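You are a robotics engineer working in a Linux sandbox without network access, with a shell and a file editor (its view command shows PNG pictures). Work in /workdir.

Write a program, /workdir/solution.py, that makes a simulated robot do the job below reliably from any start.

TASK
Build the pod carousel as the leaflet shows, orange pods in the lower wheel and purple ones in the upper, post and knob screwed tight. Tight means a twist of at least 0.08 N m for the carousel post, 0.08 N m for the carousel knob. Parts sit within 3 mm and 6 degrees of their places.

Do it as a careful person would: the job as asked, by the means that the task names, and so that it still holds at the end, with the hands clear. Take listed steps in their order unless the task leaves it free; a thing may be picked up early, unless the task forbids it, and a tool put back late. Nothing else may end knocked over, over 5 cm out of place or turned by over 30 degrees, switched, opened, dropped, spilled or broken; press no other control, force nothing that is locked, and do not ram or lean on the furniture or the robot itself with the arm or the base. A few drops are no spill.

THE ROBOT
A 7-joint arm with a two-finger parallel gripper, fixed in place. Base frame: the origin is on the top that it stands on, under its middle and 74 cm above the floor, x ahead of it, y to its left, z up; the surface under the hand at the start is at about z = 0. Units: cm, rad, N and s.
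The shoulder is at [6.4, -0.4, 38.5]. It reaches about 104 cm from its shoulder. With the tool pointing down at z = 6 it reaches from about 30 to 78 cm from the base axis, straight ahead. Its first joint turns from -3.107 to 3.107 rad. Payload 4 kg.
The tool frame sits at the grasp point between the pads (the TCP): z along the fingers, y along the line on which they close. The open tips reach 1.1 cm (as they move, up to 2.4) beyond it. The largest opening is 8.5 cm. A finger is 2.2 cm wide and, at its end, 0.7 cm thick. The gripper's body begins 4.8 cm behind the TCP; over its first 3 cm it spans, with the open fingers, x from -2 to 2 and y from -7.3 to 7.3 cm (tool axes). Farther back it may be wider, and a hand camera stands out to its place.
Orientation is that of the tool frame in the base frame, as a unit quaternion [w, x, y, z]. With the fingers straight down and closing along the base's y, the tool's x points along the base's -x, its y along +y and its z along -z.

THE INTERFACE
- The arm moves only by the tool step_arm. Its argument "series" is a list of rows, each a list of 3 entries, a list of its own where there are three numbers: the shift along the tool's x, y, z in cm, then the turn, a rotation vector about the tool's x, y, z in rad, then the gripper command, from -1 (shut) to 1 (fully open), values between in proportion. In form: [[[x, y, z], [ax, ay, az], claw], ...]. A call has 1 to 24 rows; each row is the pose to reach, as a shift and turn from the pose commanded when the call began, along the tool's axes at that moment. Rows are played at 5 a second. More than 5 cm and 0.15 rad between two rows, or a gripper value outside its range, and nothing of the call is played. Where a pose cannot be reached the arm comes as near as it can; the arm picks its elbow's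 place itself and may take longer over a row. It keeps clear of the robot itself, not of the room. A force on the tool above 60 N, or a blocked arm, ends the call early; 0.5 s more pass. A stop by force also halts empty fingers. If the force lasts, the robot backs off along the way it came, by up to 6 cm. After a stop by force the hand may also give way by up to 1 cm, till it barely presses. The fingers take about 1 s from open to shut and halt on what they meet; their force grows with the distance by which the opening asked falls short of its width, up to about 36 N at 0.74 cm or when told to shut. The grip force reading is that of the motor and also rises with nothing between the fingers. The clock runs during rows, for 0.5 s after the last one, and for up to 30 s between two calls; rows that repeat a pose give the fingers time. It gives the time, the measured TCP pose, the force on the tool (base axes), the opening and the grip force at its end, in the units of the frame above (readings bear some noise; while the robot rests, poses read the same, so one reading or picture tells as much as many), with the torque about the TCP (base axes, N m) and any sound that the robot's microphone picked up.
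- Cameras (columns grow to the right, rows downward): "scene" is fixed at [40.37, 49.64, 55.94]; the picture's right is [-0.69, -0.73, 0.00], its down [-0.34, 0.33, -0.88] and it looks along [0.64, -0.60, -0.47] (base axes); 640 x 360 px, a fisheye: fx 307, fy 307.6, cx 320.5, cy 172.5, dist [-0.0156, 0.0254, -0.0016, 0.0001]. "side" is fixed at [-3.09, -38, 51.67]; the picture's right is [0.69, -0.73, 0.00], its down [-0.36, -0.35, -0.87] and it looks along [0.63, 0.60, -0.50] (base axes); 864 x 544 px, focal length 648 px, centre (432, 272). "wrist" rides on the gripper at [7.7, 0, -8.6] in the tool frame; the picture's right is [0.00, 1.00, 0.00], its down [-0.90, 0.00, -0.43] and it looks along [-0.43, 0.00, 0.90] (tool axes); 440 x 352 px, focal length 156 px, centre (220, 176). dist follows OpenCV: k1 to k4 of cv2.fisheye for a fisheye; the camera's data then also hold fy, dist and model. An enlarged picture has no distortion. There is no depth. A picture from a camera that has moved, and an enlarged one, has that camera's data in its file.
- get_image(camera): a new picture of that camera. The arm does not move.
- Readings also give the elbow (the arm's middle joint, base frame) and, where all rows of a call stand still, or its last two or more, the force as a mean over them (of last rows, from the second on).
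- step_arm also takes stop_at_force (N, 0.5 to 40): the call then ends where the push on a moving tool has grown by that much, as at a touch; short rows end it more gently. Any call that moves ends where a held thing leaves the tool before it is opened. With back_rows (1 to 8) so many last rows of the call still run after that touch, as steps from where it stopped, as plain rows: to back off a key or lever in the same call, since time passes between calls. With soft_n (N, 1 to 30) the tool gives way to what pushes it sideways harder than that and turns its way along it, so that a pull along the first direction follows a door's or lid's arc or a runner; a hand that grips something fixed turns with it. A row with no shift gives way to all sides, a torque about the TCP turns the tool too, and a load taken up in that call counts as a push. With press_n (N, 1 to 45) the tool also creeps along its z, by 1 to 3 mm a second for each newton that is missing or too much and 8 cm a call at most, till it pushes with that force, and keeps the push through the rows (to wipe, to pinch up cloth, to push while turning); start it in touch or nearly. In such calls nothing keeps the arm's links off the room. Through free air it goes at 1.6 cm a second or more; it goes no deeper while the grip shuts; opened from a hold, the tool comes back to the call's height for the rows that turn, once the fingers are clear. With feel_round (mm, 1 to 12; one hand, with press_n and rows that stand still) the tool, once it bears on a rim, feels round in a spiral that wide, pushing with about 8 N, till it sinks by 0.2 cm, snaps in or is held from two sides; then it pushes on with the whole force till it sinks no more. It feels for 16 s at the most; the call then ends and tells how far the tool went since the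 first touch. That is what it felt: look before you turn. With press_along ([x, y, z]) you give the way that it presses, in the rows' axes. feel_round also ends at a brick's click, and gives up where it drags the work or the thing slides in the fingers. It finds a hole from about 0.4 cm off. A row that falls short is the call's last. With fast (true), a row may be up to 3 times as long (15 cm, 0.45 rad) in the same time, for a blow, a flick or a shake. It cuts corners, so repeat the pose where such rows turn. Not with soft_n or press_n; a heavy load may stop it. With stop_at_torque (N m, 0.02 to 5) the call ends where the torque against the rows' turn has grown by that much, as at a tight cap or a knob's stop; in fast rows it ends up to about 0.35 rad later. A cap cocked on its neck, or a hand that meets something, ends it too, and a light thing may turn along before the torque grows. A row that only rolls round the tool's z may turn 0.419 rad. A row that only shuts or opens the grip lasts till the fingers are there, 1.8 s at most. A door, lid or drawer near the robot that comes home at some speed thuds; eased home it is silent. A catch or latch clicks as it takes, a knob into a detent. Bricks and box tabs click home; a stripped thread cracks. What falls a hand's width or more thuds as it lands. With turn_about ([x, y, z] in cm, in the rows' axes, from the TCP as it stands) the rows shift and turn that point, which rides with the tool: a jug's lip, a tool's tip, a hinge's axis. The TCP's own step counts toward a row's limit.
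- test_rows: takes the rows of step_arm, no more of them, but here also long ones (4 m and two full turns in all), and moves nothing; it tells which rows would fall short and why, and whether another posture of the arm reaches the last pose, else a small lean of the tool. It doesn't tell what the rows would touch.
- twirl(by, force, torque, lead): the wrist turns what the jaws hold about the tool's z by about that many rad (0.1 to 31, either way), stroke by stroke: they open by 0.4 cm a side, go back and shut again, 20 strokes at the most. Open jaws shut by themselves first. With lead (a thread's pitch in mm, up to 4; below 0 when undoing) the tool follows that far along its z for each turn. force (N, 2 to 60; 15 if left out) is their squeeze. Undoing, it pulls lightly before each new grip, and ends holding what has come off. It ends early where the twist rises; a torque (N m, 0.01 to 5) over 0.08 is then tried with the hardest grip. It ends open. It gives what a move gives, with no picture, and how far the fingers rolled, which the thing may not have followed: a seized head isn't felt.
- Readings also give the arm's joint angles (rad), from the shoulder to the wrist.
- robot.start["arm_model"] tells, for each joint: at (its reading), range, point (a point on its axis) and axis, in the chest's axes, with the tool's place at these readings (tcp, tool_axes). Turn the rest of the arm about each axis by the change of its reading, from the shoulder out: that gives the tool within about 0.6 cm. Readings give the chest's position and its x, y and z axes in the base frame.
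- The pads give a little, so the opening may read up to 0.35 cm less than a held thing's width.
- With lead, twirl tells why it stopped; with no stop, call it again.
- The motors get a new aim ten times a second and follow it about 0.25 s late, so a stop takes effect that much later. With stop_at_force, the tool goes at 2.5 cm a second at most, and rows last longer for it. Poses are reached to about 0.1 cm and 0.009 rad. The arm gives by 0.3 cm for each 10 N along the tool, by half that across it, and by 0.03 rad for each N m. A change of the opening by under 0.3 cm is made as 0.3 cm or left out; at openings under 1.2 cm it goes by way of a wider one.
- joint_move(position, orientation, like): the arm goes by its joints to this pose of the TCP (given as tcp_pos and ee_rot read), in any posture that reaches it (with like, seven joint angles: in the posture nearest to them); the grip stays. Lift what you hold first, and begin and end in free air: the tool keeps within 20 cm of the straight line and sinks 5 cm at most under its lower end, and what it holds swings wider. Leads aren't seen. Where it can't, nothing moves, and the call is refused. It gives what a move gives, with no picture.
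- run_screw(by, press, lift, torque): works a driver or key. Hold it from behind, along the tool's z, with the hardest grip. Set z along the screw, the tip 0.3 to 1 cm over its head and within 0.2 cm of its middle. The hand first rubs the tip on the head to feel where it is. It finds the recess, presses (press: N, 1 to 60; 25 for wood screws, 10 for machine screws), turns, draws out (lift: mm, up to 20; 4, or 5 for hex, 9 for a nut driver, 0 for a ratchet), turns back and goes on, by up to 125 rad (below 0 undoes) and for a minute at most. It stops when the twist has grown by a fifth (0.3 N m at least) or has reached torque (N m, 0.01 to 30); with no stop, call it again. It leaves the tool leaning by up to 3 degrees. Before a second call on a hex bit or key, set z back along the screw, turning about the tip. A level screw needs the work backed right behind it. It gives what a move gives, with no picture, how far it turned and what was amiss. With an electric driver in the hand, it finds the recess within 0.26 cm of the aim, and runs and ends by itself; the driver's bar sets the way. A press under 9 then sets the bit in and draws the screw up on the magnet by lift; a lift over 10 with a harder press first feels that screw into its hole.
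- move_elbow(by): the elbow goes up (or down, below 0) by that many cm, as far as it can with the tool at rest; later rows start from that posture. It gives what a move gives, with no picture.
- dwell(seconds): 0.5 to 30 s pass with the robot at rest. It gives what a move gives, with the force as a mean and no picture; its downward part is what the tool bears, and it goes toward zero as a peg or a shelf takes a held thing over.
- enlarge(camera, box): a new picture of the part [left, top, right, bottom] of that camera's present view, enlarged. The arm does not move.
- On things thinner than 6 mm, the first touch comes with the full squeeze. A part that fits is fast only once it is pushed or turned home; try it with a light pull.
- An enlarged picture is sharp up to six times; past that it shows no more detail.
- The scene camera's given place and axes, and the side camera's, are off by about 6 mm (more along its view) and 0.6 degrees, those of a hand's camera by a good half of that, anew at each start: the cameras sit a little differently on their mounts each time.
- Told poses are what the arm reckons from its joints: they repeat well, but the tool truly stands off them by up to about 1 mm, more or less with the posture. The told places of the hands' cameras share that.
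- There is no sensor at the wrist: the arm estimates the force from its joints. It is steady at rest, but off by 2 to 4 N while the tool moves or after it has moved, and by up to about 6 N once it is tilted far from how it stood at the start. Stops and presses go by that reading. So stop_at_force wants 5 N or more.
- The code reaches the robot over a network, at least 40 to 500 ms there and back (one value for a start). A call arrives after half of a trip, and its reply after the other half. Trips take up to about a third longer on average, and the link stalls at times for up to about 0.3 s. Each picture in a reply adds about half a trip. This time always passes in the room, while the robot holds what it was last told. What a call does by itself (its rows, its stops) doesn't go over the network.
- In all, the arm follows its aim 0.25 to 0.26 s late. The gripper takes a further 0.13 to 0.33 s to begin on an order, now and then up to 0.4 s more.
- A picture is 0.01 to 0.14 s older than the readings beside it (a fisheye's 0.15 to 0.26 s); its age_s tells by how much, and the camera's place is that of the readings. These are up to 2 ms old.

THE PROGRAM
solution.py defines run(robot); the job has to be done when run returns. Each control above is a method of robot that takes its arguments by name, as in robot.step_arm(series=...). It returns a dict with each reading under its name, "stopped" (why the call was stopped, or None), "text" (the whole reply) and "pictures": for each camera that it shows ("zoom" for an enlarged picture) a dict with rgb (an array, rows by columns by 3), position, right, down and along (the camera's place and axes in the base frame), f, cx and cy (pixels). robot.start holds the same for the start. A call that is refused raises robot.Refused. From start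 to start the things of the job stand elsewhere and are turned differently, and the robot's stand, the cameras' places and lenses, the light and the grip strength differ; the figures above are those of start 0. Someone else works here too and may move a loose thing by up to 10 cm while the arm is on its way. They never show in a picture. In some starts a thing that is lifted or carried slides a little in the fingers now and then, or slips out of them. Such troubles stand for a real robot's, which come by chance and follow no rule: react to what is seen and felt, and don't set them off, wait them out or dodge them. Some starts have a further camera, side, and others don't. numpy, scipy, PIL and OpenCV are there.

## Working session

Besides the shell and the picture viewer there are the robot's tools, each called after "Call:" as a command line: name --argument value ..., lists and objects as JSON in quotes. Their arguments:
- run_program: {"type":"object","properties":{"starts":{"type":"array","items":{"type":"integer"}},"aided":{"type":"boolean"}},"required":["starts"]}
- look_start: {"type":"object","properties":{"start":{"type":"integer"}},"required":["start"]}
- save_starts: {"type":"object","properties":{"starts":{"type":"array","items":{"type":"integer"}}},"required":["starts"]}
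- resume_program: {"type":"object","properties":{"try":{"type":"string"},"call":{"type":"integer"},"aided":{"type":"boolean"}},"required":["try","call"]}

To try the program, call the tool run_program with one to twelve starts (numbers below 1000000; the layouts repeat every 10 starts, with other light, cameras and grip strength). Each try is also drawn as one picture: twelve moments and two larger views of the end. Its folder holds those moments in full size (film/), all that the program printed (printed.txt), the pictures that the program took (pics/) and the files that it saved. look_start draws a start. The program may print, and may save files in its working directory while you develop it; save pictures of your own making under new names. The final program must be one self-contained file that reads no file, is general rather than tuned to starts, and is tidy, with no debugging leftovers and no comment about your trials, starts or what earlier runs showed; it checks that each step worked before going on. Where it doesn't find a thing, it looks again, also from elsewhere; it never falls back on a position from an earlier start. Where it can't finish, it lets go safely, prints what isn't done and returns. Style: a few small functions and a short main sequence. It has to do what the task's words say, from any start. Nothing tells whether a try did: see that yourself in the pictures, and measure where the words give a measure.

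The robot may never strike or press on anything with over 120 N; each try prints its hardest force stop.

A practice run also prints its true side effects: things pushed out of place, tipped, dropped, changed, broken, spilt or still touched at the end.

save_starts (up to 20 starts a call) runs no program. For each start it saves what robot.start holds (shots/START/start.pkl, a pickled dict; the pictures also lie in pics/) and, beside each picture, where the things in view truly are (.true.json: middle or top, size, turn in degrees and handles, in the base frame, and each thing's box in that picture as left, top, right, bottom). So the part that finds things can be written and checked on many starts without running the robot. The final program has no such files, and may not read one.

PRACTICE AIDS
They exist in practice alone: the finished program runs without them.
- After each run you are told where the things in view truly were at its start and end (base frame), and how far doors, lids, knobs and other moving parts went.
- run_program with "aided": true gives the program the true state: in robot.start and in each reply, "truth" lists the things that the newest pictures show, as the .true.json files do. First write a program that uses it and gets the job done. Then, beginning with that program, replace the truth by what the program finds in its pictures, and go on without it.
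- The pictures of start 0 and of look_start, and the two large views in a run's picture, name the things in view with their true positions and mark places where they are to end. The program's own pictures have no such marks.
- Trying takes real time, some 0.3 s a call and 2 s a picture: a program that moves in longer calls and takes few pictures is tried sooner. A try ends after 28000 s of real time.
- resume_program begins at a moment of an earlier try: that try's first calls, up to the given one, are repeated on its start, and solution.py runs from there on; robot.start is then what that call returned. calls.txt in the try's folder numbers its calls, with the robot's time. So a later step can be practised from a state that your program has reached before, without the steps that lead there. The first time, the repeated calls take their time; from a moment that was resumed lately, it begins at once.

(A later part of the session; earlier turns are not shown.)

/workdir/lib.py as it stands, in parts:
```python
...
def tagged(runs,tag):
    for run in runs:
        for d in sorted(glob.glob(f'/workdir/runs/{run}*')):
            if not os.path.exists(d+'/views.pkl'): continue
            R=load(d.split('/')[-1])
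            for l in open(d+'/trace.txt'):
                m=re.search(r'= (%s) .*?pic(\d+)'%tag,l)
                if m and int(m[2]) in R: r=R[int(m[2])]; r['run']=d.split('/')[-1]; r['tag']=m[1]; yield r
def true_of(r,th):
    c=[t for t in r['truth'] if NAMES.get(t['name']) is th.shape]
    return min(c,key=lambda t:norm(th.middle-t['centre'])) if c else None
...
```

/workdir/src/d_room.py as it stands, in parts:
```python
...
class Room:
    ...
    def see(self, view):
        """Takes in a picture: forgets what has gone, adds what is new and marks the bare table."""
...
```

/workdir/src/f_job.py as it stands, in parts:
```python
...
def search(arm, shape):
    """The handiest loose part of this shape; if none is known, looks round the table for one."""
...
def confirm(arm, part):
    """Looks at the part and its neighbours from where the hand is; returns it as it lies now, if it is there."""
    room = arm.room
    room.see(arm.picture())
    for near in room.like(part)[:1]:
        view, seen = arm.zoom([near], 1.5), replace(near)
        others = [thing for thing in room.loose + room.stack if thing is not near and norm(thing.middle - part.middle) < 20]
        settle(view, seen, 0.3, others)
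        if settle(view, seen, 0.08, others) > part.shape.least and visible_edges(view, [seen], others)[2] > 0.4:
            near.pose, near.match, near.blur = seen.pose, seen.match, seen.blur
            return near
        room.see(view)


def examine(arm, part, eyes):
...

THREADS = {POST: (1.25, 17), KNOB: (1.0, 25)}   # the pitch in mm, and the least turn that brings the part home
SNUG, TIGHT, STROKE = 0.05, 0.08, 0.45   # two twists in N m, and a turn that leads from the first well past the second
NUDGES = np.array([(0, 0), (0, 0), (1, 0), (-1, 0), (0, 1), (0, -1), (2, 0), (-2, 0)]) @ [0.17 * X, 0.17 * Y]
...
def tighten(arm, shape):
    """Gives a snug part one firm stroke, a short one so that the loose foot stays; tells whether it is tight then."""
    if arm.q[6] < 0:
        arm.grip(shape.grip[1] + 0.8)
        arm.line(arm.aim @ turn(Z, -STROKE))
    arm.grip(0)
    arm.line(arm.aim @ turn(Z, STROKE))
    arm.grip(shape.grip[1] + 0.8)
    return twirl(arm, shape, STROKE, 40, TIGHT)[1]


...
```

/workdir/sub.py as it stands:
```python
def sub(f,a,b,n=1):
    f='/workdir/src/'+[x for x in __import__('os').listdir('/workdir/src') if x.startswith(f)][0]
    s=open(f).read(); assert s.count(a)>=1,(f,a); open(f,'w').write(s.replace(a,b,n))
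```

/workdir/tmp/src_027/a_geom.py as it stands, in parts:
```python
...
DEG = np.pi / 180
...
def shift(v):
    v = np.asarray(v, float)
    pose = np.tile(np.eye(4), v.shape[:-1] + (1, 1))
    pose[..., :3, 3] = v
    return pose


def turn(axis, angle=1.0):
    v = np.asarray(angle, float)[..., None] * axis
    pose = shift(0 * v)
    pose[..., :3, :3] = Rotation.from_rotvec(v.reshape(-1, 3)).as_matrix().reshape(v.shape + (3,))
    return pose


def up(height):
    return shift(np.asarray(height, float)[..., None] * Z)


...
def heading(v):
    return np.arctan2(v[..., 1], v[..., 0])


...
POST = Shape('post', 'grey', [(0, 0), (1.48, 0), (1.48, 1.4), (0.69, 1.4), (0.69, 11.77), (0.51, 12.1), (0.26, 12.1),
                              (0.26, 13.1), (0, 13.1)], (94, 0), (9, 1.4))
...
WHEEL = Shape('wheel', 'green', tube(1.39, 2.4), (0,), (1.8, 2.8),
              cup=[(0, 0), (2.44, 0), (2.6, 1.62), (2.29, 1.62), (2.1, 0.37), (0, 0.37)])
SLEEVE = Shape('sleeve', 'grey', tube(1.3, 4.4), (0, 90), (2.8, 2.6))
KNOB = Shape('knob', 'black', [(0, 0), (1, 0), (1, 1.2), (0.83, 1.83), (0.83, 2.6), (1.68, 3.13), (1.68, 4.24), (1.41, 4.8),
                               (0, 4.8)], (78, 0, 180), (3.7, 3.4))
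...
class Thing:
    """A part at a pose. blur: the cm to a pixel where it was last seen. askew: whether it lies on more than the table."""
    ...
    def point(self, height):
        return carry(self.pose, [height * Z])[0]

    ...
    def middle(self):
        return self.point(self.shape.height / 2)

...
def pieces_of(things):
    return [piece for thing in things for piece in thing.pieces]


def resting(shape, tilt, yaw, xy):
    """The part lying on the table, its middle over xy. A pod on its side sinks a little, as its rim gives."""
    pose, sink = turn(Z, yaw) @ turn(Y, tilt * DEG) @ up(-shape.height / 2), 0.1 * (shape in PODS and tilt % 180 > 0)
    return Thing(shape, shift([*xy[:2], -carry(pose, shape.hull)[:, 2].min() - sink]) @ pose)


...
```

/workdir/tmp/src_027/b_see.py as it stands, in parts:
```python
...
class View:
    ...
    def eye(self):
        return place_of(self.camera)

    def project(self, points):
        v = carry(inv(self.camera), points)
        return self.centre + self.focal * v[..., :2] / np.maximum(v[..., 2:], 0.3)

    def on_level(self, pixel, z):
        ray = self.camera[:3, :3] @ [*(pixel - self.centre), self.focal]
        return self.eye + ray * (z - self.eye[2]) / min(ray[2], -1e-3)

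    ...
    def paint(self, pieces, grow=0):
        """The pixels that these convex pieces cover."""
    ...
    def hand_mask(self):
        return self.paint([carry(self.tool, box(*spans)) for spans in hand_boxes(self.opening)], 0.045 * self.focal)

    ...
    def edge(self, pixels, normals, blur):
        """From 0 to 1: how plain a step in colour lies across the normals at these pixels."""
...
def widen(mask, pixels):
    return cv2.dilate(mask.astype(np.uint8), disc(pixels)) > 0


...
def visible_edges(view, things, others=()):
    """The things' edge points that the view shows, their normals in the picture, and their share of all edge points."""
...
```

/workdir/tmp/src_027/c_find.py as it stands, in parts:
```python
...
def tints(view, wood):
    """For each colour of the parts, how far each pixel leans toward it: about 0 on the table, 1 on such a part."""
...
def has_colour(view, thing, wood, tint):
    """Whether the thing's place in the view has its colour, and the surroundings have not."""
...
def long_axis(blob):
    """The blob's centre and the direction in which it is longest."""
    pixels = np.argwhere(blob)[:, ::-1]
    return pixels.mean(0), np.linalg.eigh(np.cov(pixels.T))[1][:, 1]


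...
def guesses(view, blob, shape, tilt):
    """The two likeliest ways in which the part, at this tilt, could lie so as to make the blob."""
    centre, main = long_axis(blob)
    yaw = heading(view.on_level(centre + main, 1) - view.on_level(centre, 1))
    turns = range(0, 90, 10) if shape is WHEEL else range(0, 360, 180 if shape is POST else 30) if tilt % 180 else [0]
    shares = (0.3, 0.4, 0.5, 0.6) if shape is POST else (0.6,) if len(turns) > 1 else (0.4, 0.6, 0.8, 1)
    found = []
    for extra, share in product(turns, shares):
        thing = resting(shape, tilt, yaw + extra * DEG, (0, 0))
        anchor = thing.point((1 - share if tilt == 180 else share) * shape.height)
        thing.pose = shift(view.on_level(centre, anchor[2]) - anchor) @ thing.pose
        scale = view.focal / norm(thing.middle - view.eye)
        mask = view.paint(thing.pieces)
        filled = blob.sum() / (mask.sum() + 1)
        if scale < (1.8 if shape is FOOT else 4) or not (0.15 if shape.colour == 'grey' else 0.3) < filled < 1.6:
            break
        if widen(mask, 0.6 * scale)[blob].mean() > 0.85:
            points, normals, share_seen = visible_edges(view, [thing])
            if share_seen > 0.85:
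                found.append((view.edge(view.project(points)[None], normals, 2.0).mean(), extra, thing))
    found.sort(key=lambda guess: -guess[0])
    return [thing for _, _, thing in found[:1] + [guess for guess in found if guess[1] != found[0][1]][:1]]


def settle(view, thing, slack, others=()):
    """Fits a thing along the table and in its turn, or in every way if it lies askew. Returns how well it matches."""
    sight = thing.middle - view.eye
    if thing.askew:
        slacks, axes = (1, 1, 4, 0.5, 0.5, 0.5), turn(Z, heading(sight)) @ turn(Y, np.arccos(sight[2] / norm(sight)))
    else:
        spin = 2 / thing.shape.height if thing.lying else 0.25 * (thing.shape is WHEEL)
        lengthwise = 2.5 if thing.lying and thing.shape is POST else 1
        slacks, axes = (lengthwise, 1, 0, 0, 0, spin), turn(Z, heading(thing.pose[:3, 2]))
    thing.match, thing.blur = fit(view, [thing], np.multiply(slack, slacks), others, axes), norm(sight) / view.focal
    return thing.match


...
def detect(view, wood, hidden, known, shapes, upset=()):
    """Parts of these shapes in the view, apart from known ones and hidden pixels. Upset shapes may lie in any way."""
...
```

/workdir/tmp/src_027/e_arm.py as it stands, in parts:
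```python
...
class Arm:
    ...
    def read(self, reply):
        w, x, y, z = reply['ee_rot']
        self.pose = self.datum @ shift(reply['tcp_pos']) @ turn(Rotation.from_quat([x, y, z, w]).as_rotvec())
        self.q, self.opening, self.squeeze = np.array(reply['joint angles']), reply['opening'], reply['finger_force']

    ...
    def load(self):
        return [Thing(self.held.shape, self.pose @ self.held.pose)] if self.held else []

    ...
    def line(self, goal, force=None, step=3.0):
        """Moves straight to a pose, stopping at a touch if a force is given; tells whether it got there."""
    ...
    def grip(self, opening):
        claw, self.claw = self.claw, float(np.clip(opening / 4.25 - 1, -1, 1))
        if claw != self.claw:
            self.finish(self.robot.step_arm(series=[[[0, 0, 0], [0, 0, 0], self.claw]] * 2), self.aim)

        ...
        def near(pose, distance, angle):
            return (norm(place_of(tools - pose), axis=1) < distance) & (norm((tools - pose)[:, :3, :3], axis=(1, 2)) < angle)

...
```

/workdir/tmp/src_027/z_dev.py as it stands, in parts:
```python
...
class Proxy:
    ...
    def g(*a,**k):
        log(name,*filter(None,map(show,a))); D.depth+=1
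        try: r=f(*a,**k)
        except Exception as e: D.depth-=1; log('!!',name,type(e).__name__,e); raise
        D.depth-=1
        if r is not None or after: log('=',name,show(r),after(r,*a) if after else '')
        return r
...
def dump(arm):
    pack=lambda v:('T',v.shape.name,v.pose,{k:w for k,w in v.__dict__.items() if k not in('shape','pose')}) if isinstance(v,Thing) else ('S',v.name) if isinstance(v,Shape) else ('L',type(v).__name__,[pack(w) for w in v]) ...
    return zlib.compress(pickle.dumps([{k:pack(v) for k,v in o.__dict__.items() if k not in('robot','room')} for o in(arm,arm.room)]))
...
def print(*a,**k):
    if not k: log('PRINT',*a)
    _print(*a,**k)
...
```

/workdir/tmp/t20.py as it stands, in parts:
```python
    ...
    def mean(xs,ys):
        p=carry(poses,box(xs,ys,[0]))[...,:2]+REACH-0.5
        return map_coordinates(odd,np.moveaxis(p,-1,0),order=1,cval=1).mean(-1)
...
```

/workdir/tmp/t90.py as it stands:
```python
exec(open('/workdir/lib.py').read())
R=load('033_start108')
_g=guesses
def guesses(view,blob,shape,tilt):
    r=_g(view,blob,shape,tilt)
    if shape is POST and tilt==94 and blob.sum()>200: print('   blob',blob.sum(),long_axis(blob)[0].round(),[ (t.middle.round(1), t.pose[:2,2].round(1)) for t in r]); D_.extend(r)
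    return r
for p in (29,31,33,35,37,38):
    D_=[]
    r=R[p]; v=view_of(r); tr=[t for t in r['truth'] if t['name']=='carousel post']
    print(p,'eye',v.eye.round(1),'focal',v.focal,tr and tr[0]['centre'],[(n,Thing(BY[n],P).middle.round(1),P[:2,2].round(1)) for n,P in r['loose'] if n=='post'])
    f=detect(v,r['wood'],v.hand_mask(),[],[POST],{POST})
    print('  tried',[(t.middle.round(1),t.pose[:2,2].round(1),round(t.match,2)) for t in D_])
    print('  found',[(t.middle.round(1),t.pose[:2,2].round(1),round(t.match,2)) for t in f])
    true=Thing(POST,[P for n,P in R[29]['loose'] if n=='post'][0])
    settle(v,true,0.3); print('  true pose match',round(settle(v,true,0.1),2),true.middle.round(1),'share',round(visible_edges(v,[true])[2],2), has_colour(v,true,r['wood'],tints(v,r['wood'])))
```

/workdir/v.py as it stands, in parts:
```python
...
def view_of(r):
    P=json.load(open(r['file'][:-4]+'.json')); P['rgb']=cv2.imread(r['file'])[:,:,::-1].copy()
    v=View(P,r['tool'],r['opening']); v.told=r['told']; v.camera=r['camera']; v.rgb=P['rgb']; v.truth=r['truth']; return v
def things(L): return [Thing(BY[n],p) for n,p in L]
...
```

View /workdir/tmp/a.png

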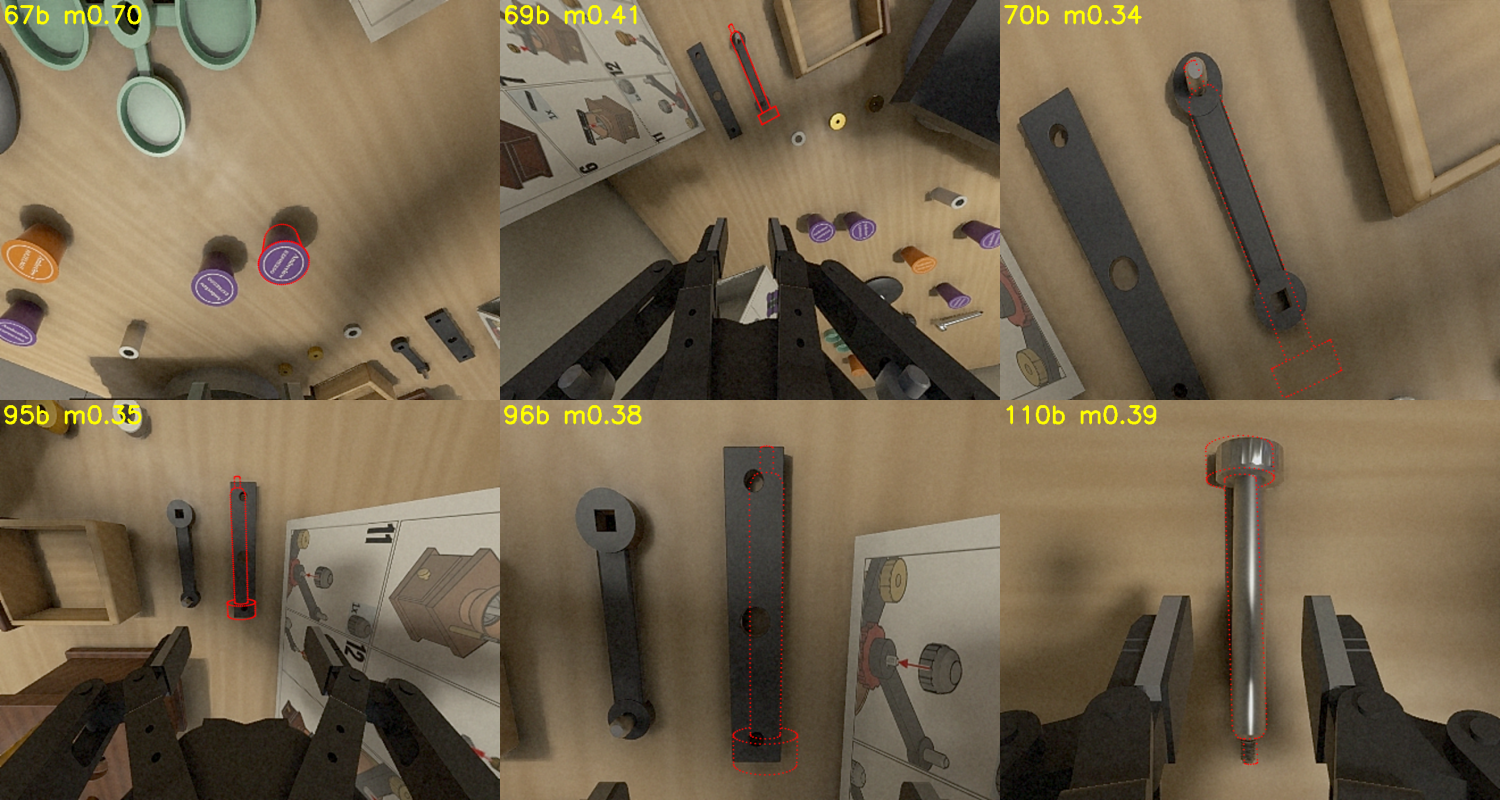

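```bash
cd /workdir; export OMP_NUM_THREADS=1; cat > tmp/t91.py <<'EOF'
exec(open('/workdir/lib.py').read())
out=[]
for d in sorted(glob.glob('/workdir/runs/0[23]*')):
    if not os.path.exists(d+'/views.pkl'): continue
    run=d.split('/')[-1]
    try: R=load(run)
    except Exception as e: continue
    for p,r in R.items():
        if 'file' not in r or not r['fits']: continue
        for name in ('post','sleeve'):
            F=[f for f in r['fits'] if len(f[1])==1 and f[1][0][0]==name and f[0]>0.33]
            if not F or any(n==name for n,_ in r['stack']+r['load']): continue
            v=view_of(r)
            seen=[]
            for m,L,_ in sorted(F,key=lambda f:-f[0]):
                th=things(L)[0]
                if any(norm(th.middle-s)<4 for s in seen): continue
                seen.append(th.middle)
                t=true_of(r,th); e=norm(th.middle-t['centre']) if t else 99
                scale=v.focal/norm(th.middle-v.eye); mask=v.paint(th.pieces)
                if mask.sum()<10: continue
                around=widen(mask,scale)&~widen(mask,0.3*scale)
                L_=v.image[mask,0]-np.median(v.image[around,0])
                out.append((name,run,p,m,e,scale,*np.percentile(L_,[10,50,80,90,97]),has_colour(v,th,r['wood'],tints(v,r['wood'])),th.lying))
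pickle.dump(out,open('tmp/t91.pkl','wb'))
EOF
timeout 560 python tmp/t91.py; python - <<'EOF'
import pickle,numpy as np
np.set_printoptions(precision=2,suppress=True,linewidth=200)
o=pickle.load(open('/workdir/tmp/t91.pkl','rb'))
for name in('post','sleeve'):
    T=np.array([x[3:] for x in o if x[0]==name and x[4]<1.2],float); F=[x for x in o if x[0]==name and x[4]>4]
    print(name,len(T),len(F),'has_colour true',T[:,-2].mean())
    print(np.percentile(T[:,3:8],[0,1,3,10,50],axis=0))
    Fc=[x for x in F if x[-2]]
    print(len(Fc))
    for x in Fc[:40]: print(x[1],x[2],np.array(x[3:11]))
EOF
```

```text
Traceback (most recent call last):
  File "/workdir/tmp/t91.py", line 24, in <module>
    out.append((name,run,p,m,e,scale,*np.percentile(L_,[10,50,80,90,97]),has_colour(v,th,r['wood'],tints(v,r['wood'])),th.lying))
                                                                                                   ~~~~~^^^^^^^^^^^^^
  File "<string>", line 429, in tints
TypeError: 'NoneType' object is not subscriptable
Traceback (most recent call last):
  File "<stdin>", line 3, in <module>
FileNotFoundError: [Errno 2] No such file or directory: '/workdir/tmp/t91.pkl'
```

```bash
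cd /workdir; export OMP_NUM_THREADS=1; sed -i "s/if 'file' not in r or not r\['fits'\]: continue/if 'file' not in r or not r['fits'] or r['wood'] is None: continue/" tmp/t91.py; timeout 560 python tmp/t91.py; cat > tmp/t92.py <<'EOF'
import pickle,numpy as np
np.set_printoptions(precision=2,suppress=True,linewidth=200)
o=pickle.load(open('/workdir/tmp/t91.pkl','rb'))
for name in('post','sleeve'):
    T=np.array([x[3:] for x in o if x[0]==name and x[4]<1.2],float); F=[x for x in o if x[0]==name and x[4]>4]
    print(name,len(T),len(F),'has_colour true',T[:,-2].mean())
    print(np.percentile(T[:,3:8],[0,1,3,10,50],axis=0))
    Fc=[x for x in F if x[-2]]
    print(len(Fc))
    for x in Fc[:40]: print(x[1],x[2],np.array(x[3:11]))
EOF
python tmp/t92.py
```

```text
post 374 74 has_colour true 0.9973262032085561
[[-1.51 -0.62 -0.35 -0.24 -0.09]
 [-1.31 -0.55 -0.27 -0.18 -0.07]
 [-1.14 -0.51 -0.22 -0.1  -0.01]
 [-0.96 -0.47 -0.16 -0.01  0.1 ]
 [-0.69 -0.32  0.03  0.22  0.4 ]]
23
022_start116 33 [ 0.4   8.09  5.84 -0.77 -0.28  0.02  0.33  0.44]
022_start116 33 [ 0.39  5.55  5.34 -1.58 -0.19  0.31  0.41  0.68]
022_start116 40 [ 0.4   5.62  9.58 -1.33 -0.51  0.29  0.47  0.59]
022_start116 75 [ 0.33 76.67  4.23 -0.81 -0.68 -0.57 -0.28  0.04]
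023_start126 30 [ 0.44  7.53  5.52 -1.23 -0.61 -0.16  0.18  0.52]
023_start134 29 [ 0.35 10.37  7.95 -1.12 -0.29  0.01  0.13  0.21]
025_start166 30 [ 0.39  7.77  5.71 -0.85 -0.21  0.35  0.55  0.59]
026_start206 29 [ 0.43  7.51  5.87 -1.29 -0.54 -0.2   0.    0.23]
027_start164 31 [ 0.34  5.49 10.85 -0.43  0.32  0.57  0.63  0.69]
033_start108 69 [ 0.41 85.76  4.89 -0.91 -0.59 -0.48 -0.19  0.25]
033_start108 69 [ 0.36 87.98  4.87 -0.99 -0.37 -0.21 -0.15 -0.05]
033_start108 70 [ 0.34 84.67 16.81 -0.84 -0.43 -0.36 -0.33 -0.11]
033_start108 75 [ 0.35 87.27  8.49 -1.06 -0.59 -0.06  0.03  0.31]
033_start108 77 [ 0.38 87.98  4.85 -0.86 -0.33 -0.18 -0.09  0.1 ]
033_start108 81 [ 0.37 87.52  8.54 -1.14 -0.52 -0.01  0.06  0.22]
033_start108 82 [ 0.36 87.78 19.86 -1.13 -0.67 -0.11 -0.04  0.04]
033_start108 83 [ 0.36 87.53  8.51 -1.22 -0.71 -0.19 -0.11  0.42]
033_start108 91 [ 0.45 74.66 10.94 -0.5  -0.15  0.45  0.54  0.59]
033_start108 92 [ 0.33 87.12  4.76 -0.95 -0.59 -0.43 -0.23  0.28]
033_start108 93 [ 0.39 88.22  8.46 -1.24 -0.6  -0.23 -0.05  0.51]
033_start108 95 [ 0.35 87.54  8.52 -1.07 -0.53 -0.01  0.08  0.22]
033_start108 95 [ 0.34 88.02  7.89 -1.54 -0.72 -0.02  0.21  0.31]
033_start108 97 [ 0.33 86.09  8.92 -1.13 -0.61 -0.42 -0.34  0.2 ]
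sleeve 177 293 has_colour true 1.0
[[-2.39 -0.68 -0.33 -0.26 -0.16]
 [-2.1  -0.66 -0.28 -0.07  0.08]
 [-1.87 -0.62 -0.2   0.05  0.29]
 [-1.17 -0.53 -0.05  0.25  0.36]
 [-0.79 -0.2   0.27  0.42  0.47]]
98
020_start100 29 [ 0.39 51.5   6.25 -0.38 -0.05  0.06  0.09  0.17]
020_start101 27 [ 0.43 51.22  6.29 -0.58  0.14  0.47  0.5   0.51]
020_start102 31 [ 0.41 28.49  6.31 -0.44 -0.18 -0.08 -0.01  0.03]
020_start103 27 [ 0.4  51.66  6.3  -0.39 -0.2  -0.13 -0.07 -0.03]
020_start103 163 [ 0.47 16.54  5.44 -0.36  0.13  0.37  0.41  0.46]
020_start103 165 [ 0.33 31.22  4.27 -0.87 -0.74 -0.29 -0.14  0.1 ]
020_start103 235 [ 0.34 54.63  4.93 -1.06  0.34  0.48  0.49  0.5 ]
020_start103 678 [ 0.33 16.54  9.61 -0.26  0.12  0.38  0.45  0.53]
020_start104 26 [ 0.44 16.34  6.44 -0.64 -0.07  0.41  0.56  0.6 ]
020_start105 31 [ 0.39 52.84  6.37 -0.45 -0.24 -0.16 -0.08 -0.02]
020_start105 33 [ 0.46 41.84  9.34 -0.39 -0.02  0.15  0.18  0.22]
020_start105 172 [ 0.39 39.51  4.79 -0.56  0.39  0.81  0.87  0.96]
020_start105 332 [ 0.4  27.78  4.47 -0.84 -0.7  -0.41 -0.16  0.12]
020_start105 424 [ 0.46 20.27  5.27 -0.25  0.08  0.4   0.44  0.48]
020_start105 539 [ 0.34 39.79  8.23 -0.89  0.33  0.97  1.03  1.15]
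020_start106 27 [ 0.35 30.72  6.23 -0.6  -0.15 -0.01  0.03  0.07]
020_start106 225 [ 0.37 40.22  5.25 -0.23  0.02  0.43  0.47  0.51]
020_start107 30 [ 0.43 54.47  6.46 -0.64  0.1   0.41  0.42  0.43]
020_start108 30 [ 0.44 41.59  6.3  -0.66 -0.21 -0.01  0.09  0.15]
020_start109 29 [ 0.39 13.22  6.27 -0.44 -0.21 -0.11 -0.06 -0.01]
022_start111 30 [ 0.44 43.82  6.46 -0.65  0.14  0.53  0.6   0.63]
022_start111 78 [ 0.39 33.48  5.74 -0.54 -0.18  0.01  0.22  0.32]
022_start112 32 [ 0.41 27.56  6.33 -0.46 -0.22 -0.12 -0.06  0.  ]
022_start113 28 [ 0.4  51.55  6.17 -0.47 -0.22 -0.11 -0.08 -0.03]
022_start114 29 [ 0.43 15.39  6.13 -0.62 -0.06  0.28  0.4   0.43]
022_start115 34 [ 0.41 51.66  6.35 -0.47 -0.19 -0.09 -0.04  0.02]
022_start116 30 [ 0.45 31.33  6.22 -0.71  0.    0.48  0.54  0.55]
022_start116 33 [ 0.48 27.82  5.06 -0.8  -0.41 -0.04  0.3   0.45]
022_start116 36 [ 0.39 23.28  7.98 -1.38 -0.51 -0.03  0.08  0.63]
022_start116 37 [ 0.44 23.52  4.55 -1.22 -0.4  -0.02  0.24  0.56]
022_start116 51 [ 0.38 27.3   4.92 -0.84 -0.36 -0.02  0.24  0.48]
022_start116 98 [ 0.52 37.36  6.21 -0.81 -0.08  0.51  0.57  0.57]
022_start117 30 [ 0.45 58.77  6.34 -0.65  0.08  0.46  0.51  0.52]
022_start118 34 [ 0.39 41.73  6.21 -0.61 -0.15  0.12  0.23  0.3 ]
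022_start119 33 [ 0.39 13.21  6.24 -0.43 -0.19 -0.09 -0.06  0.  ]
022_start121 29 [ 0.47 43.81  6.45 -0.66  0.1   0.49  0.55  0.56]
022_start121 53 [ 0.35 56.47  8.5  -1.03  0.59  0.88  0.89  0.89]
022_start122 32 [ 0.42 28.66  6.34 -0.47 -0.19 -0.07  0.03  0.07]
023_start123 30 [ 0.39 50.78  6.2  -0.48 -0.19 -0.11 -0.09 -0.02]
023_start124 29 [ 0.42 15.25  6.44 -0.6  -0.05  0.28  0.35  0.36]
```

```bash
cd /workdir; export OMP_NUM_THREADS=1; cat sub.py; cp -r src tmp/src_033; python - <<'EOF'
exec(open('sub.py').read())
sub('c',"shares = (0.3, 0.4, 0.5, 0.6) if shape is POST","shares = np.linspace(0.3, 0.8, 6) if shape is POST")
sub('f',"""            return near
        room.see(view)
""","""            return near
        near.blur = np.inf
        room.see(view)
""")
sub('f',"""THREADS = {POST: (1.25, 17), KNOB: (1.0, 25)}   # the pitch in mm, and the least turn that brings the part home
""","""# The pitch in mm, the least turn that brings the part home, and the cm by which the hand bears down to steady the foot.
THREADS = {POST: (1.25, 17, 0), KNOB: (1.0, 25, 0.3)}
""")
sub('f',"""    arm.grip(0)
    arm.line(arm.aim @ turn(Z, STROKE))
    arm.grip(shape.grip[1] + 0.8)
""","""    arm.grip(0)
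    arm.line(arm.aim @ up(THREADS[shape][2]) @ turn(Z, STROKE))
    arm.grip(shape.grip[1] + 0.8)
""")
EOF
python tmp/t90.py | grep -E "^[0-9]|found"; sed -n 1,140p src/e_arm.py
```

```text
def sub(f,a,b,n=1):
    f='/workdir/src/'+[x for x in __import__('os').listdir('/workdir/src') if x.startswith(f)][0]
    s=open(f).read(); assert s.count(a)>=1,(f,a); open(f,'w').write(s.replace(a,b,n))
29 eye [41.9 55.7 13.5] focal 156.0 [49.4, 47.6, 1.1] [('post', array([49.5, 47.5,  1.1]), array([-0.7,  0.7]))]
  found [(array([50.8, 46.2,  1.1]), array([ 0.7, -0.7]), 0.42)]
31 eye [58.1 38.4 13.4] focal 156.0 [49.4, 47.6, 1.1] [('post', array([50.5, 46.6,  1.1]), array([ 0.7, -0.7]))]
  found [(array([49.4, 47.6,  1.1]), array([-0.7,  0.7]), 0.44)]
33 eye [54.6 42.9 21.5] focal 156.0 [49.4, 47.6, 1.1] [('post', array([50.5, 46.6,  1.1]), array([ 0.7, -0.7]))]
  found [(array([50. , 47.5,  1.1]), array([ 0.7, -0.7]), 0.35), (array([53.2, 43.7,  6.6]), array([ 0., -0.]), 0.35)]
35 eye [47.6 48.7 21.9] focal 156.0 [49.4, 47.6, 1.1] [('post', array([50.5, 46.6,  1.1]), array([ 0.7, -0.7]))]
  found [(array([49.6, 47.8,  1.1]), array([-0.7,  0.7]), 0.42)]
37 eye [53.8 43.5 31.7] focal 274.5 [49.4, 47.6, 1.1] []
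  found [(array([50. , 47.5,  1.1]), array([-0.7,  0.7]), 0.57)]
38 eye [53.8 43.5 31.7] focal 156.0 [49.4, 47.6, 1.1] []
  found [(array([49.9, 47.6,  1.1]), array([-0.7,  0.7]), 0.49)]


# ---------------------------------------------------------------- moving and looking

GLARE = np.log(185)
SLIDES = [(0, 0), (0.6, 0), (-0.6, 0), (0, 0.65), (0, -0.65)]


class Arm:
    """The robot, with the pose it was last told and the part it holds.

    mount: the camera's true pose in its told one. datum: the robot's frame in one whose z is 0 on the table.
    failed: poses that have led to nothing. setbacks: how often a step has gone wrong with this part in the hand.
    """

    def __init__(self, robot, room):
        self.robot, self.room, self.held, self.claw = robot, room, None, 1.0
        self.failed, self.setbacks, self.surveyed = [], 0, False
        self.mount = self.datum = np.eye(4)
        self.read(robot.start)
        self.aim = self.pose

    def read(self, reply):
        w, x, y, z = reply['ee_rot']
        self.pose = self.datum @ shift(reply['tcp_pos']) @ turn(Rotation.from_quat([x, y, z, w]).as_rotvec())
        self.q, self.opening, self.squeeze = np.array(reply['joint angles']), reply['opening'], reply['finger_force']

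    def finish(self, reply, goal):
        """Takes in the reply to a move; tells whether the goal was reached."""
        self.read(reply)
        arrived = not reply['stopped'] and close(goal, self.pose, 0.7, 0.05)
        self.aim = goal if arrived else self.pose
        slack = self.squeeze < 3 and self.opening < 4.25 * (self.claw + 1) + 0.1
        if self.held and ('left the tool' in reply['text'] or slack or self.opening < self.held.shape.grip_over[1] - 0.55):
            self.lose()
        return arrived

    def lose(self):
        part, self.held = self.load[0], None
        self.room.note_fall(part)
        raise Retry(f'the {part.shape.name} left the fingers')

    @property
    def load(self):
        return [Thing(self.held.shape, self.pose @ self.held.pose)] if self.held else []

    def body(self):
        """Points on the hand and on what it holds, wherever that may slide to, in the tool's frame."""
        hand = hand_points(round(self.opening, 1))
        if not self.held:
            return hand
        slides = up(tip(self.opening) - 0.5) @ turn(Y, [-0.3, 0, 0.3]) @ up(1.1 - tip(self.opening))
        holds = self.held.pose @ up([0, -3] if self.held.shape is POST else [0])
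        return np.vstack([hand, carry(slides[:, None] @ holds, self.held.shape.hull[::2]).reshape(-1, 3)])

    def line(self, goal, force=None, step=3.0):
        """Moves straight to a pose, stopping at a touch if a force is given; tells whether it got there."""
        start, way = self.aim, inv(self.aim) @ goal
        count = int(max(norm(place_of(way)) / step, norm(rotvec(way)) / 0.12)) + 1
        shares = np.arange(1, count + 1)[:24] / count
        rows = [[(place_of(way) * share).tolist(), (rotvec(way) * share).tolist(), self.claw] for share in shares]
        reply = self.robot.step_arm(series=rows, **({'stop_at_force': force} if force else {}))
        arrived = self.finish(reply, start @ shift(rows[-1][0]) @ turn(rows[-1][1]))
        if "on the row's line" in reply['text']:
            share = place_of(inv(start) @ self.pose) @ place_of(way) / (norm(place_of(way)) ** 2 + 1e-9)
            self.aim = start @ shift(place_of(way) * share) @ turn(rotvec(way) * share)
        return arrived and (count <= 24 or self.line(goal, force, step))

    def grip(self, opening):
        claw, self.claw = self.claw, float(np.clip(opening / 4.25 - 1, -1, 1))
        if claw != self.claw:
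            self.finish(self.robot.step_arm(series=[[[0, 0, 0], [0, 0, 0], self.claw]] * 2), self.aim)

    def swing(self, q, halvings=3):
        """Goes to a posture by the joints, in shorter moves if a long one is refused."""
        pose = tool_at(q)
        x, y, z, w = Rotation.from_matrix(pose[:3, :3]).as_quat().tolist()
        position = place_of(inv(self.datum) @ pose).tolist()
        try:
            reply = self.robot.joint_move(position=position, orientation=[w, x, y, z], like=q.tolist())
        except self.robot.Refused:
            if abs(q - self.q).max() > 0.25 and halvings:
                for posture in ((self.q + q) / 2, q):
                    self.swing(posture, halvings - 1)
            elif not self.line(pose):
                raise Retry('the arm found no way') from None
        else:
            if not self.finish(reply, pose) and reply['stopped']:
                raise Retry(f'the arm was stopped on its way ({reply["stopped"]})')

    def routes(self, goal):
        """Ways to a pose, the low and direct ones first: each is where to rise to and the postures to go by from there."""
        ends = []
        for level in range(0, 50, 2):
            start, end = lifted(self.aim, level), joints(lifted(goal, level))
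            posture = self.q if start is self.aim else np.unwrap([self.q, joints(start)], axis=0)[1]
            if not ends or abs(np.subtract(ends[-1][1:], [posture, end])).max() > 0.01:
                ends.append((start, posture, end))
                if self.held and (way := straight_chain(posture, end)) is not None:
                    yield start, way
                yield start, chain(posture, end)
        x, y, z, yaw, lean = np.random.default_rng(0).uniform([-25, -25, 20, -4, -0.6], [25, 25, 42, 4, 0.9], (250, 5)).T
        tools = shift(self.room.stack[0].middle + np.transpose([x, y, z])) @ pointing(yaw, lean)
        vias = joints(tools[strain(tools, 0) < 2])
        for via in sorted(vias, key=lambda via: norm(via - ends[0][1]) + norm(via - ends[0][2])):
            for start, posture, end in ends[len(ends) // 3::len(ends) // 2 + 1]:
                yield start, np.vstack([chain(posture, via), chain(via, end)[1:]])

    def route(self, goal):
        """The first way to a pose that clears everything, else the one that comes least near to things."""
        relief, body, options = self.room.relief(), self.body(), []
        for start, way in self.routes(goal):
            danger = relief.danger(carry(tool_at(np.linspace(way[:-1], way[1:], 9)[1:].reshape(-1, 7)[:-1]), body))
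            options.append((danger, start, way[1:]))
            if not danger:
                break
        return min(options, key=lambda option: option[0])[1:]

    def travel(self, goal):
        """Goes to a pose: up, across and down. A load is looked at before it goes down, and goes down gently."""
        self.failed.append(goal)
        if not close(self.aim, goal):
            start, postures = self.route(goal)
            if start is not self.aim:
                self.line(start)
            for q in postures:
                self.swing(q)
        above, gently = self.aim, self.held and not close(self.aim, goal, 3)
        if gently and self.check_hold() > 1:
            self.failed.pop()
            raise Retry(f'the {self.held.shape.name} slid in the fingers')
        if not close(above, goal, 0.01, 0.001) and not self.line(goal, 10 if gently else None):
            self.line(above)
            raise Retry('the arm fell short')
        self.failed.pop()

    def carry_to(self, goal):
        """Travels with a load; if the goal is high up, keeps the load low until it is close by."""
        relief, body, back = self.room.relief(), self.body(), place_of(self.aim - goal) * [1, 1, 0]
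        rise = carry(goal, body)[:, 2].min() - 6
```

```bash
cd /workdir; export OMP_NUM_THREADS=1; python - <<'EOF'
exec(open('sub.py').read())
sub('c',"shares = np.linspace(0.3, 0.8, 6) if shape is POST","shares = (0.3, 0.4, 0.5, 0.6) if shape is POST")
EOF
cat > tmp/t93.py <<'EOF'
exec(open('/workdir/lib.py').read())
R=load('033_start108')
_g=guesses
def guesses(view,blob,shape,tilt):
    if shape is POST and tilt==94 and abs(long_axis(blob)[0][0]-218)<5 and long_axis(blob)[0][1]<150:
        centre, main = long_axis(blob)
        yaw = heading(view.on_level(centre + main, 1) - view.on_level(centre, 1))
        for extra, share in product((0,180), np.linspace(.2,.8,7)):
            thing = resting(shape, tilt, yaw + extra * DEG, (0, 0))
            anchor = thing.point(share * shape.height)
            thing.pose = shift(view.on_level(centre, anchor[2]) - anchor) @ thing.pose
            scale = view.focal / norm(thing.middle - view.eye)
            mask = view.paint(thing.pieces)
            points, normals, share_seen = visible_edges(view, [thing])
            print('  ',extra,round(share,1),thing.middle.round(1),thing.pose[:2,2].round(1),'filled %.2f cover %.2f seen %.2f edge %.3f'%(blob.sum()/(mask.sum()+1),widen(mask, 0.6 * scale)[blob].mean(),share_seen,view.edge(view.project(points)[None], normals, 2.0).mean()))
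    return _g(view,blob,shape,tilt)
for p in (29,33):
    r=R[p]; v=view_of(r); print(p); detect(v,r['wood'],v.hand_mask(),[],[POST],{POST})
EOF
python tmp/t93.py
```

```text
29
   0 0.2 [50.5 46.2  1.1] [ 0.7 -0.7] filled 0.30 cover 1.00 seen 1.00 edge 0.396
   0 0.3 [49.7 47.1  1.1] [ 0.7 -0.7] filled 0.25 cover 1.00 seen 1.00 edge 0.372
   0 0.4 [48.8 48.   1.1] [ 0.7 -0.7] filled 0.20 cover 1.00 seen 1.00 edge 0.340
   0 0.5 [48.  48.9  1.1] [ 0.7 -0.7] filled 0.16 cover 0.96 seen 1.00 edge 0.315
   0 0.6 [47.1 49.8  1.1] [ 0.7 -0.7] filled 0.15 cover 0.91 seen 0.80 edge 0.331
   0 0.7 [46.3 50.7  1.1] [ 0.7 -0.7] filled 0.20 cover 0.85 seen 0.69 edge 0.330
   0 0.8 [45.4 51.6  1.1] [ 0.7 -0.7] filled 0.22 cover 0.80 seen 0.64 edge 0.339
   180 0.2 [45.1 51.9  1.1] [-0.7  0.7] filled 0.18 cover 0.89 seen 0.78 edge 0.312
   180 0.3 [46.1 50.9  1.1] [-0.7  0.7] filled 0.18 cover 0.97 seen 0.84 edge 0.324
   180 0.4 [47.  49.9  1.1] [-0.7  0.7] filled 0.19 cover 1.00 seen 0.91 edge 0.309
   180 0.5 [48.  48.9  1.1] [-0.7  0.7] filled 0.23 cover 1.00 seen 1.00 edge 0.324
   180 0.6 [48.9 47.9  1.1] [-0.7  0.7] filled 0.29 cover 1.00 seen 1.00 edge 0.409
   180 0.7 [49.9 46.9  1.1] [-0.7  0.7] filled 0.35 cover 1.00 seen 1.00 edge 0.449
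   180 0.8 [50.8 45.9  1.1] [-0.7  0.7] filled 0.43 cover 0.93 seen 1.00 edge 0.406
33
   0 0.2 [48.9 48.   1.1] [-0.7  0.7] filled 0.54 cover 0.99 seen 1.00 edge 0.337
   0 0.3 [49.8 47.1  1.1] [-0.7  0.7] filled 0.63 cover 1.00 seen 0.74 edge 0.405
   0 0.4 [50.7 46.1  1.1] [-0.7  0.7] filled 0.75 cover 0.99 seen 0.66 edge 0.420
   0 0.5 [51.6 45.2  1.1] [-0.7  0.7] filled 0.81 cover 0.96 seen 0.57 edge 0.422
   0 0.6 [52.5 44.3  1.1] [-0.7  0.7] filled 0.89 cover 0.91 seen 0.45 edge 0.429
   0 0.7 [53.4 43.3  1.1] [-0.7  0.7] filled 0.99 cover 0.85 seen 0.38 edge 0.443
   0 0.8 [54.2 42.4  1.1] [-0.7  0.7] filled 1.15 cover 0.78 seen 0.33 edge 0.449
   180 0.2 [54.3 42.3  1.1] [ 0.7 -0.7] filled 0.80 cover 0.81 seen 0.58 edge 0.256
   180 0.3 [53.4 43.3  1.1] [ 0.7 -0.7] filled 0.74 cover 0.88 seen 0.64 edge 0.274
   180 0.4 [52.5 44.2  1.1] [ 0.7 -0.7] filled 0.69 cover 0.94 seen 0.69 edge 0.281
   180 0.5 [51.6 45.2  1.1] [ 0.7 -0.7] filled 0.65 cover 0.99 seen 0.76 edge 0.309
   180 0.6 [50.7 46.2  1.1] [ 0.7 -0.7] filled 0.63 cover 1.00 seen 0.82 edge 0.340
   180 0.7 [49.8 47.1  1.1] [ 0.7 -0.7] filled 0.62 cover 1.00 seen 0.89 edge 0.336
   180 0.8 [48.9 48.1  1.1] [ 0.7 -0.7] filled 0.68 cover 0.85 seen 1.00 edge 0.296
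   0 0.2 [46.7 50.4  1.1] [-0.7  0.7] filled 0.34 cover 1.00 seen 1.00 edge 0.219
   0 0.3 [47.6 49.4  1.1] [-0.7  0.7] filled 0.29 cover 1.00 seen 1.00 edge 0.246
   0 0.4 [48.5 48.5  1.1] [-0.7  0.7] filled 0.25 cover 1.00 seen 1.00 edge 0.306
   0 0.5 [49.3 47.6  1.1] [-0.7  0.7] filled 0.24 cover 1.00 seen 0.77 edge 0.419
   0 0.6 [50.2 46.7  1.1] [-0.7  0.7] filled 0.31 cover 1.00 seen 0.65 edge 0.418
   0 0.7 [51.1 45.8  1.1] [-0.7  0.7] filled 0.33 cover 0.94 seen 0.62 edge 0.419
   0 0.8 [52.  44.8  1.1] [-0.7  0.7] filled 0.36 cover 0.86 seen 0.48 edge 0.426
   180 0.2 [52.1 44.7  1.1] [ 0.7 -0.7] filled 0.29 cover 0.92 seen 0.72 edge 0.292
   180 0.3 [51.2 45.7  1.1] [ 0.7 -0.7] filled 0.27 cover 1.00 seen 0.79 edge 0.321
   180 0.4 [50.3 46.6  1.1] [ 0.7 -0.7] filled 0.26 cover 1.00 seen 0.85 edge 0.332
   180 0.5 [49.3 47.6  1.1] [ 0.7 -0.7] filled 0.27 cover 1.00 seen 0.95 edge 0.307
   180 0.6 [48.4 48.6  1.1] [ 0.7 -0.7] filled 0.31 cover 1.00 seen 1.00 edge 0.264
   180 0.7 [47.5 49.5  1.1] [ 0.7 -0.7] filled 0.36 cover 1.00 seen 1.00 edge 0.249
   180 0.8 [46.6 50.5  1.1] [ 0.7 -0.7] filled 0.41 cover 0.95 seen 1.00 edge 0.230
```

```bash
cd /workdir; export OMP_NUM_THREADS=1; cat > tmp/t94.py <<'EOF'
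exec(open('/workdir/lib.py').read())
import inspect as I
src=open('/workdir/src/c_find.py').read(); g=src[src.index('def guesses'):src.index('def settle')]
mode=sys.argv[1]
if mode!='old': g=g.replace("            break\n","            continue\n")
if mode=='new7': g=g.replace("(0.3, 0.4, 0.5, 0.6)","(0.3, 0.4, 0.5, 0.6, 0.7)")
exec(g)
from collections import Counter
C=Counter(); t0=time.process_time(); bad=[]
for d in sorted(glob.glob('/workdir/runs/02[2-7]*')+glob.glob('/workdir/runs/033*')):
    if not os.path.exists(d+'/views.pkl'): continue
    run=d.split('/')[-1]
    try: R=load(run)
    except Exception: continue
    P=[int(m[1])-1 for l in open(d+'/trace.txt') if (m:=re.search(r'= confirm <(?:post|knob|sleeve|wheel).*?pic(\d+)',l))]
    for p in P:
        r=R.get(p)
        if not r or 'file' not in r or r['wood'] is None: continue
        v=view_of(r)
        if v.focal>160: continue
        hidden=v.hand_mask()|v.paint(pieces_of(things(r['stack'])),0.6*v.focal/v.eye[2])
        for th in detect(v,r['wood'],hidden,[],[POST,KNOB,SLEEVE,WHEEL],{POST} if r['step']==1 else ()):
            t=true_of(r,th); e=norm(th.middle-t['centre']) if t else 99
            k='ok' if e<1.2 else 'off' if e<4 else 'false'
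            if th.shape is POST and th.lying and e<4:
                F=[L for m,L,_ in R[p+1]['fits'] if L[0][0]=='post']
                if F and F[-1][0][1][:3,2]@th.pose[:3,2]<0: k='flip'
            C[th.shape.name,k]+=1
            if k!='ok': bad.append((run,p,th.shape.name,k,round(th.match,2)))
print(mode,sorted(C.items()),'cpu',time.process_time()-t0); print([b for b in bad if b[2]=='post' or b[3]=='false'][:40])
EOF
(timeout 570 python tmp/t94.py old > tmp/t94_old.txt 2>&1 &) ; timeout 570 python tmp/t94.py new7 > tmp/t94_new.txt 2>&1; sleep 2; cat tmp/t94_old.txt tmp/t94_new.txt
```

```text
old [(('knob', 'false'), 10), (('knob', 'off'), 34), (('knob', 'ok'), 78), (('post', 'false'), 38), (('post', 'flip'), 2), (('post', 'off'), 1), (('post', 'ok'), 183), (('sleeve', 'false'), 11), (('sleeve', 'ok'), 112), (('wheel', 'ok'), 41)] cpu 446.61750320600004
[('022_start111', 76, 'sleeve', 'false', 0.34), ('022_start112', 26, 'knob', 'false', 0.38), ('022_start112', 26, 'post', 'false', 0.36), ('022_start114', 68, 'post', 'false', 0.36), ('022_start114', 68, 'post', 'false', 0.5), ('022_start117', 137, 'sleeve', 'false', 0.36), ('022_start117', 137, 'sleeve', 'false', 0.37), ('022_start117', 141, 'sleeve', 'false', 0.35), ('022_start121', 72, 'sleeve', 'false', 0.33), ('022_start122', 26, 'knob', 'false', 0.38), ('022_start122', 26, 'post', 'false', 0.35), ('022_start122', 26, 'post', 'false', 0.43), ('022_start122', 120, 'sleeve', 'false', 0.43), ('023_start125', 24, 'post', 'false', 0.51), ('023_start126', 30, 'post', 'false', 0.44), ('023_start126', 138, 'sleeve', 'false', 0.37), ('023_start126', 147, 'sleeve', 'false', 0.36), ('023_start134', 85, 'post', 'false', 0.5), ('023_start134', 85, 'post', 'false', 0.54), ('025_start156', 30, 'post', 'false', 0.38), ('025_start166',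 30, 'post', 'false', 0.38), ('025_start167', 27, 'post', 'flip', 0.41), ('025_start167', 29, 'knob', 'false', 0.52), ('025_start186', 30, 'post', 'false', 0.44), ('025_start196', 30, 'post', 'false', 0.4), ('026_start150', 26, 'post', 'flip', 0.33), ('026_start152', 26, 'knob', 'false', 0.42), ('026_start152', 26, 'post', 'false', 0.37), ('026_start152', 26, 'post', 'false', 0.45), ('026_start154', 78, 'post', 'false', 0.53), ('026_start155', 24, 'post', 'false', 0.34), ('026_start158', 98, 'post', 'false', 0.33), ('026_start158', 110, 'post', 'false', 0.37), ('026_start206', 29, 'post', 'false', 0.43), ('027_start162', 26, 'knob', 'false', 0.38), ('027_start164', 96, 'knob', 'false', 0.36), ('027_start165', 24, 'post', 'false', 0.38), ('033_start106', 122, 'sleeve', 'false', 0.39), ('033_start106', 122, 'sleeve', 'false', 0.38), ('033_start108', 29, 'post', 'off', 0.42)]
new7 [(('knob', 'false'), 11), (('knob', 'off'), 34), (('knob', 'ok'), 88), (('post', 'false'), 50), (('post', 'flip'), 2), (('post', 'off'), 1), (('post', 'ok'), 184), (('sleeve', 'false'), 14), (('sleeve', 'ok'), 112), (('wheel', 'ok'), 41)] cpu 519.3194928749999
[('022_start111', 76, 'sleeve', 'false', 0.34), ('022_start111', 76, 'post', 'false', 0.35), ('022_start112', 26, 'knob', 'false', 0.38), ('022_start112', 26, 'post', 'false', 0.36), ('022_start112', 26, 'sleeve', 'false', 0.35), ('022_start114', 68, 'post', 'false', 0.36), ('022_start114', 68, 'post', 'false', 0.5), ('022_start115', 24, 'post', 'false', 0.33), ('022_start116', 30, 'post', 'false', 0.4), ('022_start117', 137, 'sleeve', 'false', 0.36), ('022_start117', 137, 'sleeve', 'false', 0.37), ('022_start117', 141, 'sleeve', 'false', 0.35), ('022_start121', 72, 'post', 'false', 0.42), ('022_start121', 72, 'sleeve', 'false', 0.33), ('022_start121',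 72, 'post', 'false', 0.37), ('022_start122', 26, 'knob', 'false', 0.38), ('022_start122', 26, 'post', 'false', 0.35), ('022_start122', 26, 'post', 'false', 0.43), ('022_start122', 120, 'sleeve', 'false', 0.43), ('023_start125', 24, 'post', 'false', 0.51), ('023_start126', 30, 'post', 'false', 0.44), ('023_start126', 138, 'sleeve', 'false', 0.37), ('023_start126', 147, 'sleeve', 'false', 0.36), ('023_start131', 71, 'post', 'false', 0.38), ('023_start134', 85, 'post', 'false', 0.5), ('023_start134', 85, 'post', 'false', 0.54), ('025_start153', 40, 'sleeve', 'false', 0.33), ('025_start166', 30, 'post', 'false', 0.38), ('025_start167', 27, 'post', 'flip', 0.34), ('025_start167', 29, 'knob', 'false', 0.52), ('025_start186', 30, 'post', 'false', 0.44), ('025_start196', 30, 'post', 'false', 0.4), ('026_start151', 72, 'post', 'false', 0.37), ('026_start152', 26, 'knob', 'false', 0.42), ('026_start152', 26, 'post', 'false', 0.37), ('026_start152', 26, 'post', 'false', 0.45), ('026_start154', 78, 'post', 'false', 0.53), ('026_start155', 24, 'post', 'false', 0.34), ('026_start155', 24, 'knob', 'false', 0.45), ('026_start155', 24, 'post', 'false', 0.35)]
```

```bash
cd /workdir; export OMP_NUM_THREADS=1; sed -n 175,200p src/a_geom.py; cat > tmp/t95.py <<'EOF'
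exec(open('/workdir/lib.py').read())
from collections import Counter
def flipped(view,thing):
    other=Thing(thing.shape,shift(thing.middle)@turn(Z,np.pi)@shift(-thing.middle)@thing.pose)
    for s in (0.5,0.1): settle(view,other,s)
    return other
C=Counter()
for d in sorted(glob.glob('/workdir/runs/02[2-7]*')+glob.glob('/workdir/runs/033*'))[int(sys.argv[1])::2]:
    if not os.path.exists(d+'/views.pkl'): continue
    run=d.split('/')[-1]
    try: R=load(run)
    except Exception: continue
    P=[int(m[1])-1 for l in open(d+'/trace.txt') if (m:=re.search(r'= confirm <(?:post).*?pic(\d+)',l))]
    for p in P:
        r=R.get(p)
        if not r or 'file' not in r or r['wood'] is None: continue
        v=view_of(r)
        hidden=v.hand_mask()|v.paint(pieces_of(things(r['stack'])),0.6*v.focal/v.eye[2])
        for th in detect(v,r['wood'],hidden,[],[POST],()):
            t=true_of(r,th); e=norm(th.middle-t['centre']) if t else 99
            if e>4 or not th.lying: continue
            F=[L for m,L,_ in R[p+1]['fits'] if L[0][0]=='post']
            same=F[-1][0][1][:3,2]@th.pose[:3,2]>0
            o=flipped(v,th); C[bool(same),o.match>th.match]+=1
            if not same or o.match>th.match-0.05: print(run,p,'same',same,'e %.1f'%e,'m %.2f flipped %.2f e %.1f'%(th.match,o.match,norm(o.middle-t['centre'])))
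print(C)
EOF
(timeout 570 python tmp/t95.py 0 > tmp/t95a.txt 2>&1 &) ; timeout 570 python tmp/t95.py 1 > tmp/t95b.txt 2>&1; sleep 15; cat tmp/t95a.txt tmp/t95b.txt
```

```text
    def point(self, height):
        return carry(self.pose, [height * Z])[0]

    @property
    def middle(self):
        return self.point(self.shape.height / 2)

    @property
    def lying(self):
        return abs(self.pose[2, 2]) < 0.7

    @property
    def grip(self):
        return self.shape.grip if self.pose[2, 2] > -0.7 else self.shape.grip_over

    @property
    def pieces(self):
        return [carry(self.pose, piece) for piece in self.shape.pieces]

    def hides(self, points, eye):
        back = inv(self.pose)
        return self.shape.hides(carry(back, points), carry(back, [eye])[0])


def pieces_of(things):
023_start125 28 same True e 0.1 m 0.36 flipped 0.41 e 0.8
033_start101 28 same True e 0.1 m 0.39 flipped 0.38 e 1.5
033_start108 29 same True e 2.0 m 0.42 flipped 0.55 e 0.1
Counter({(True, False): 40, (True, True): 2})
025_start167 27 same True e 0.3 m 0.46 flipped 0.41 e 0.1
025_start167 27 same False e 0.1 m 0.41 flipped 0.47 e 0.7
025_start187 27 same True e 0.2 m 0.41 flipped 0.39 e 0.7
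025_start187 27 same True e 0.2 m 0.41 flipped 0.39 e 0.7
027_start161 24 same True e 0.1 m 0.69 flipped 0.68 e 1.8
027_start164 25 same True e 0.7 m 0.35 flipped 0.44 e 0.2
027_start164 31 same True e 0.1 m 0.61 flipped 0.69 e 0.4
027_start164 38 same True e 0.2 m 0.41 flipped 0.55 e 1.3
Counter({(True, False): 48, (True, True): 3, (False, True): 1})
```

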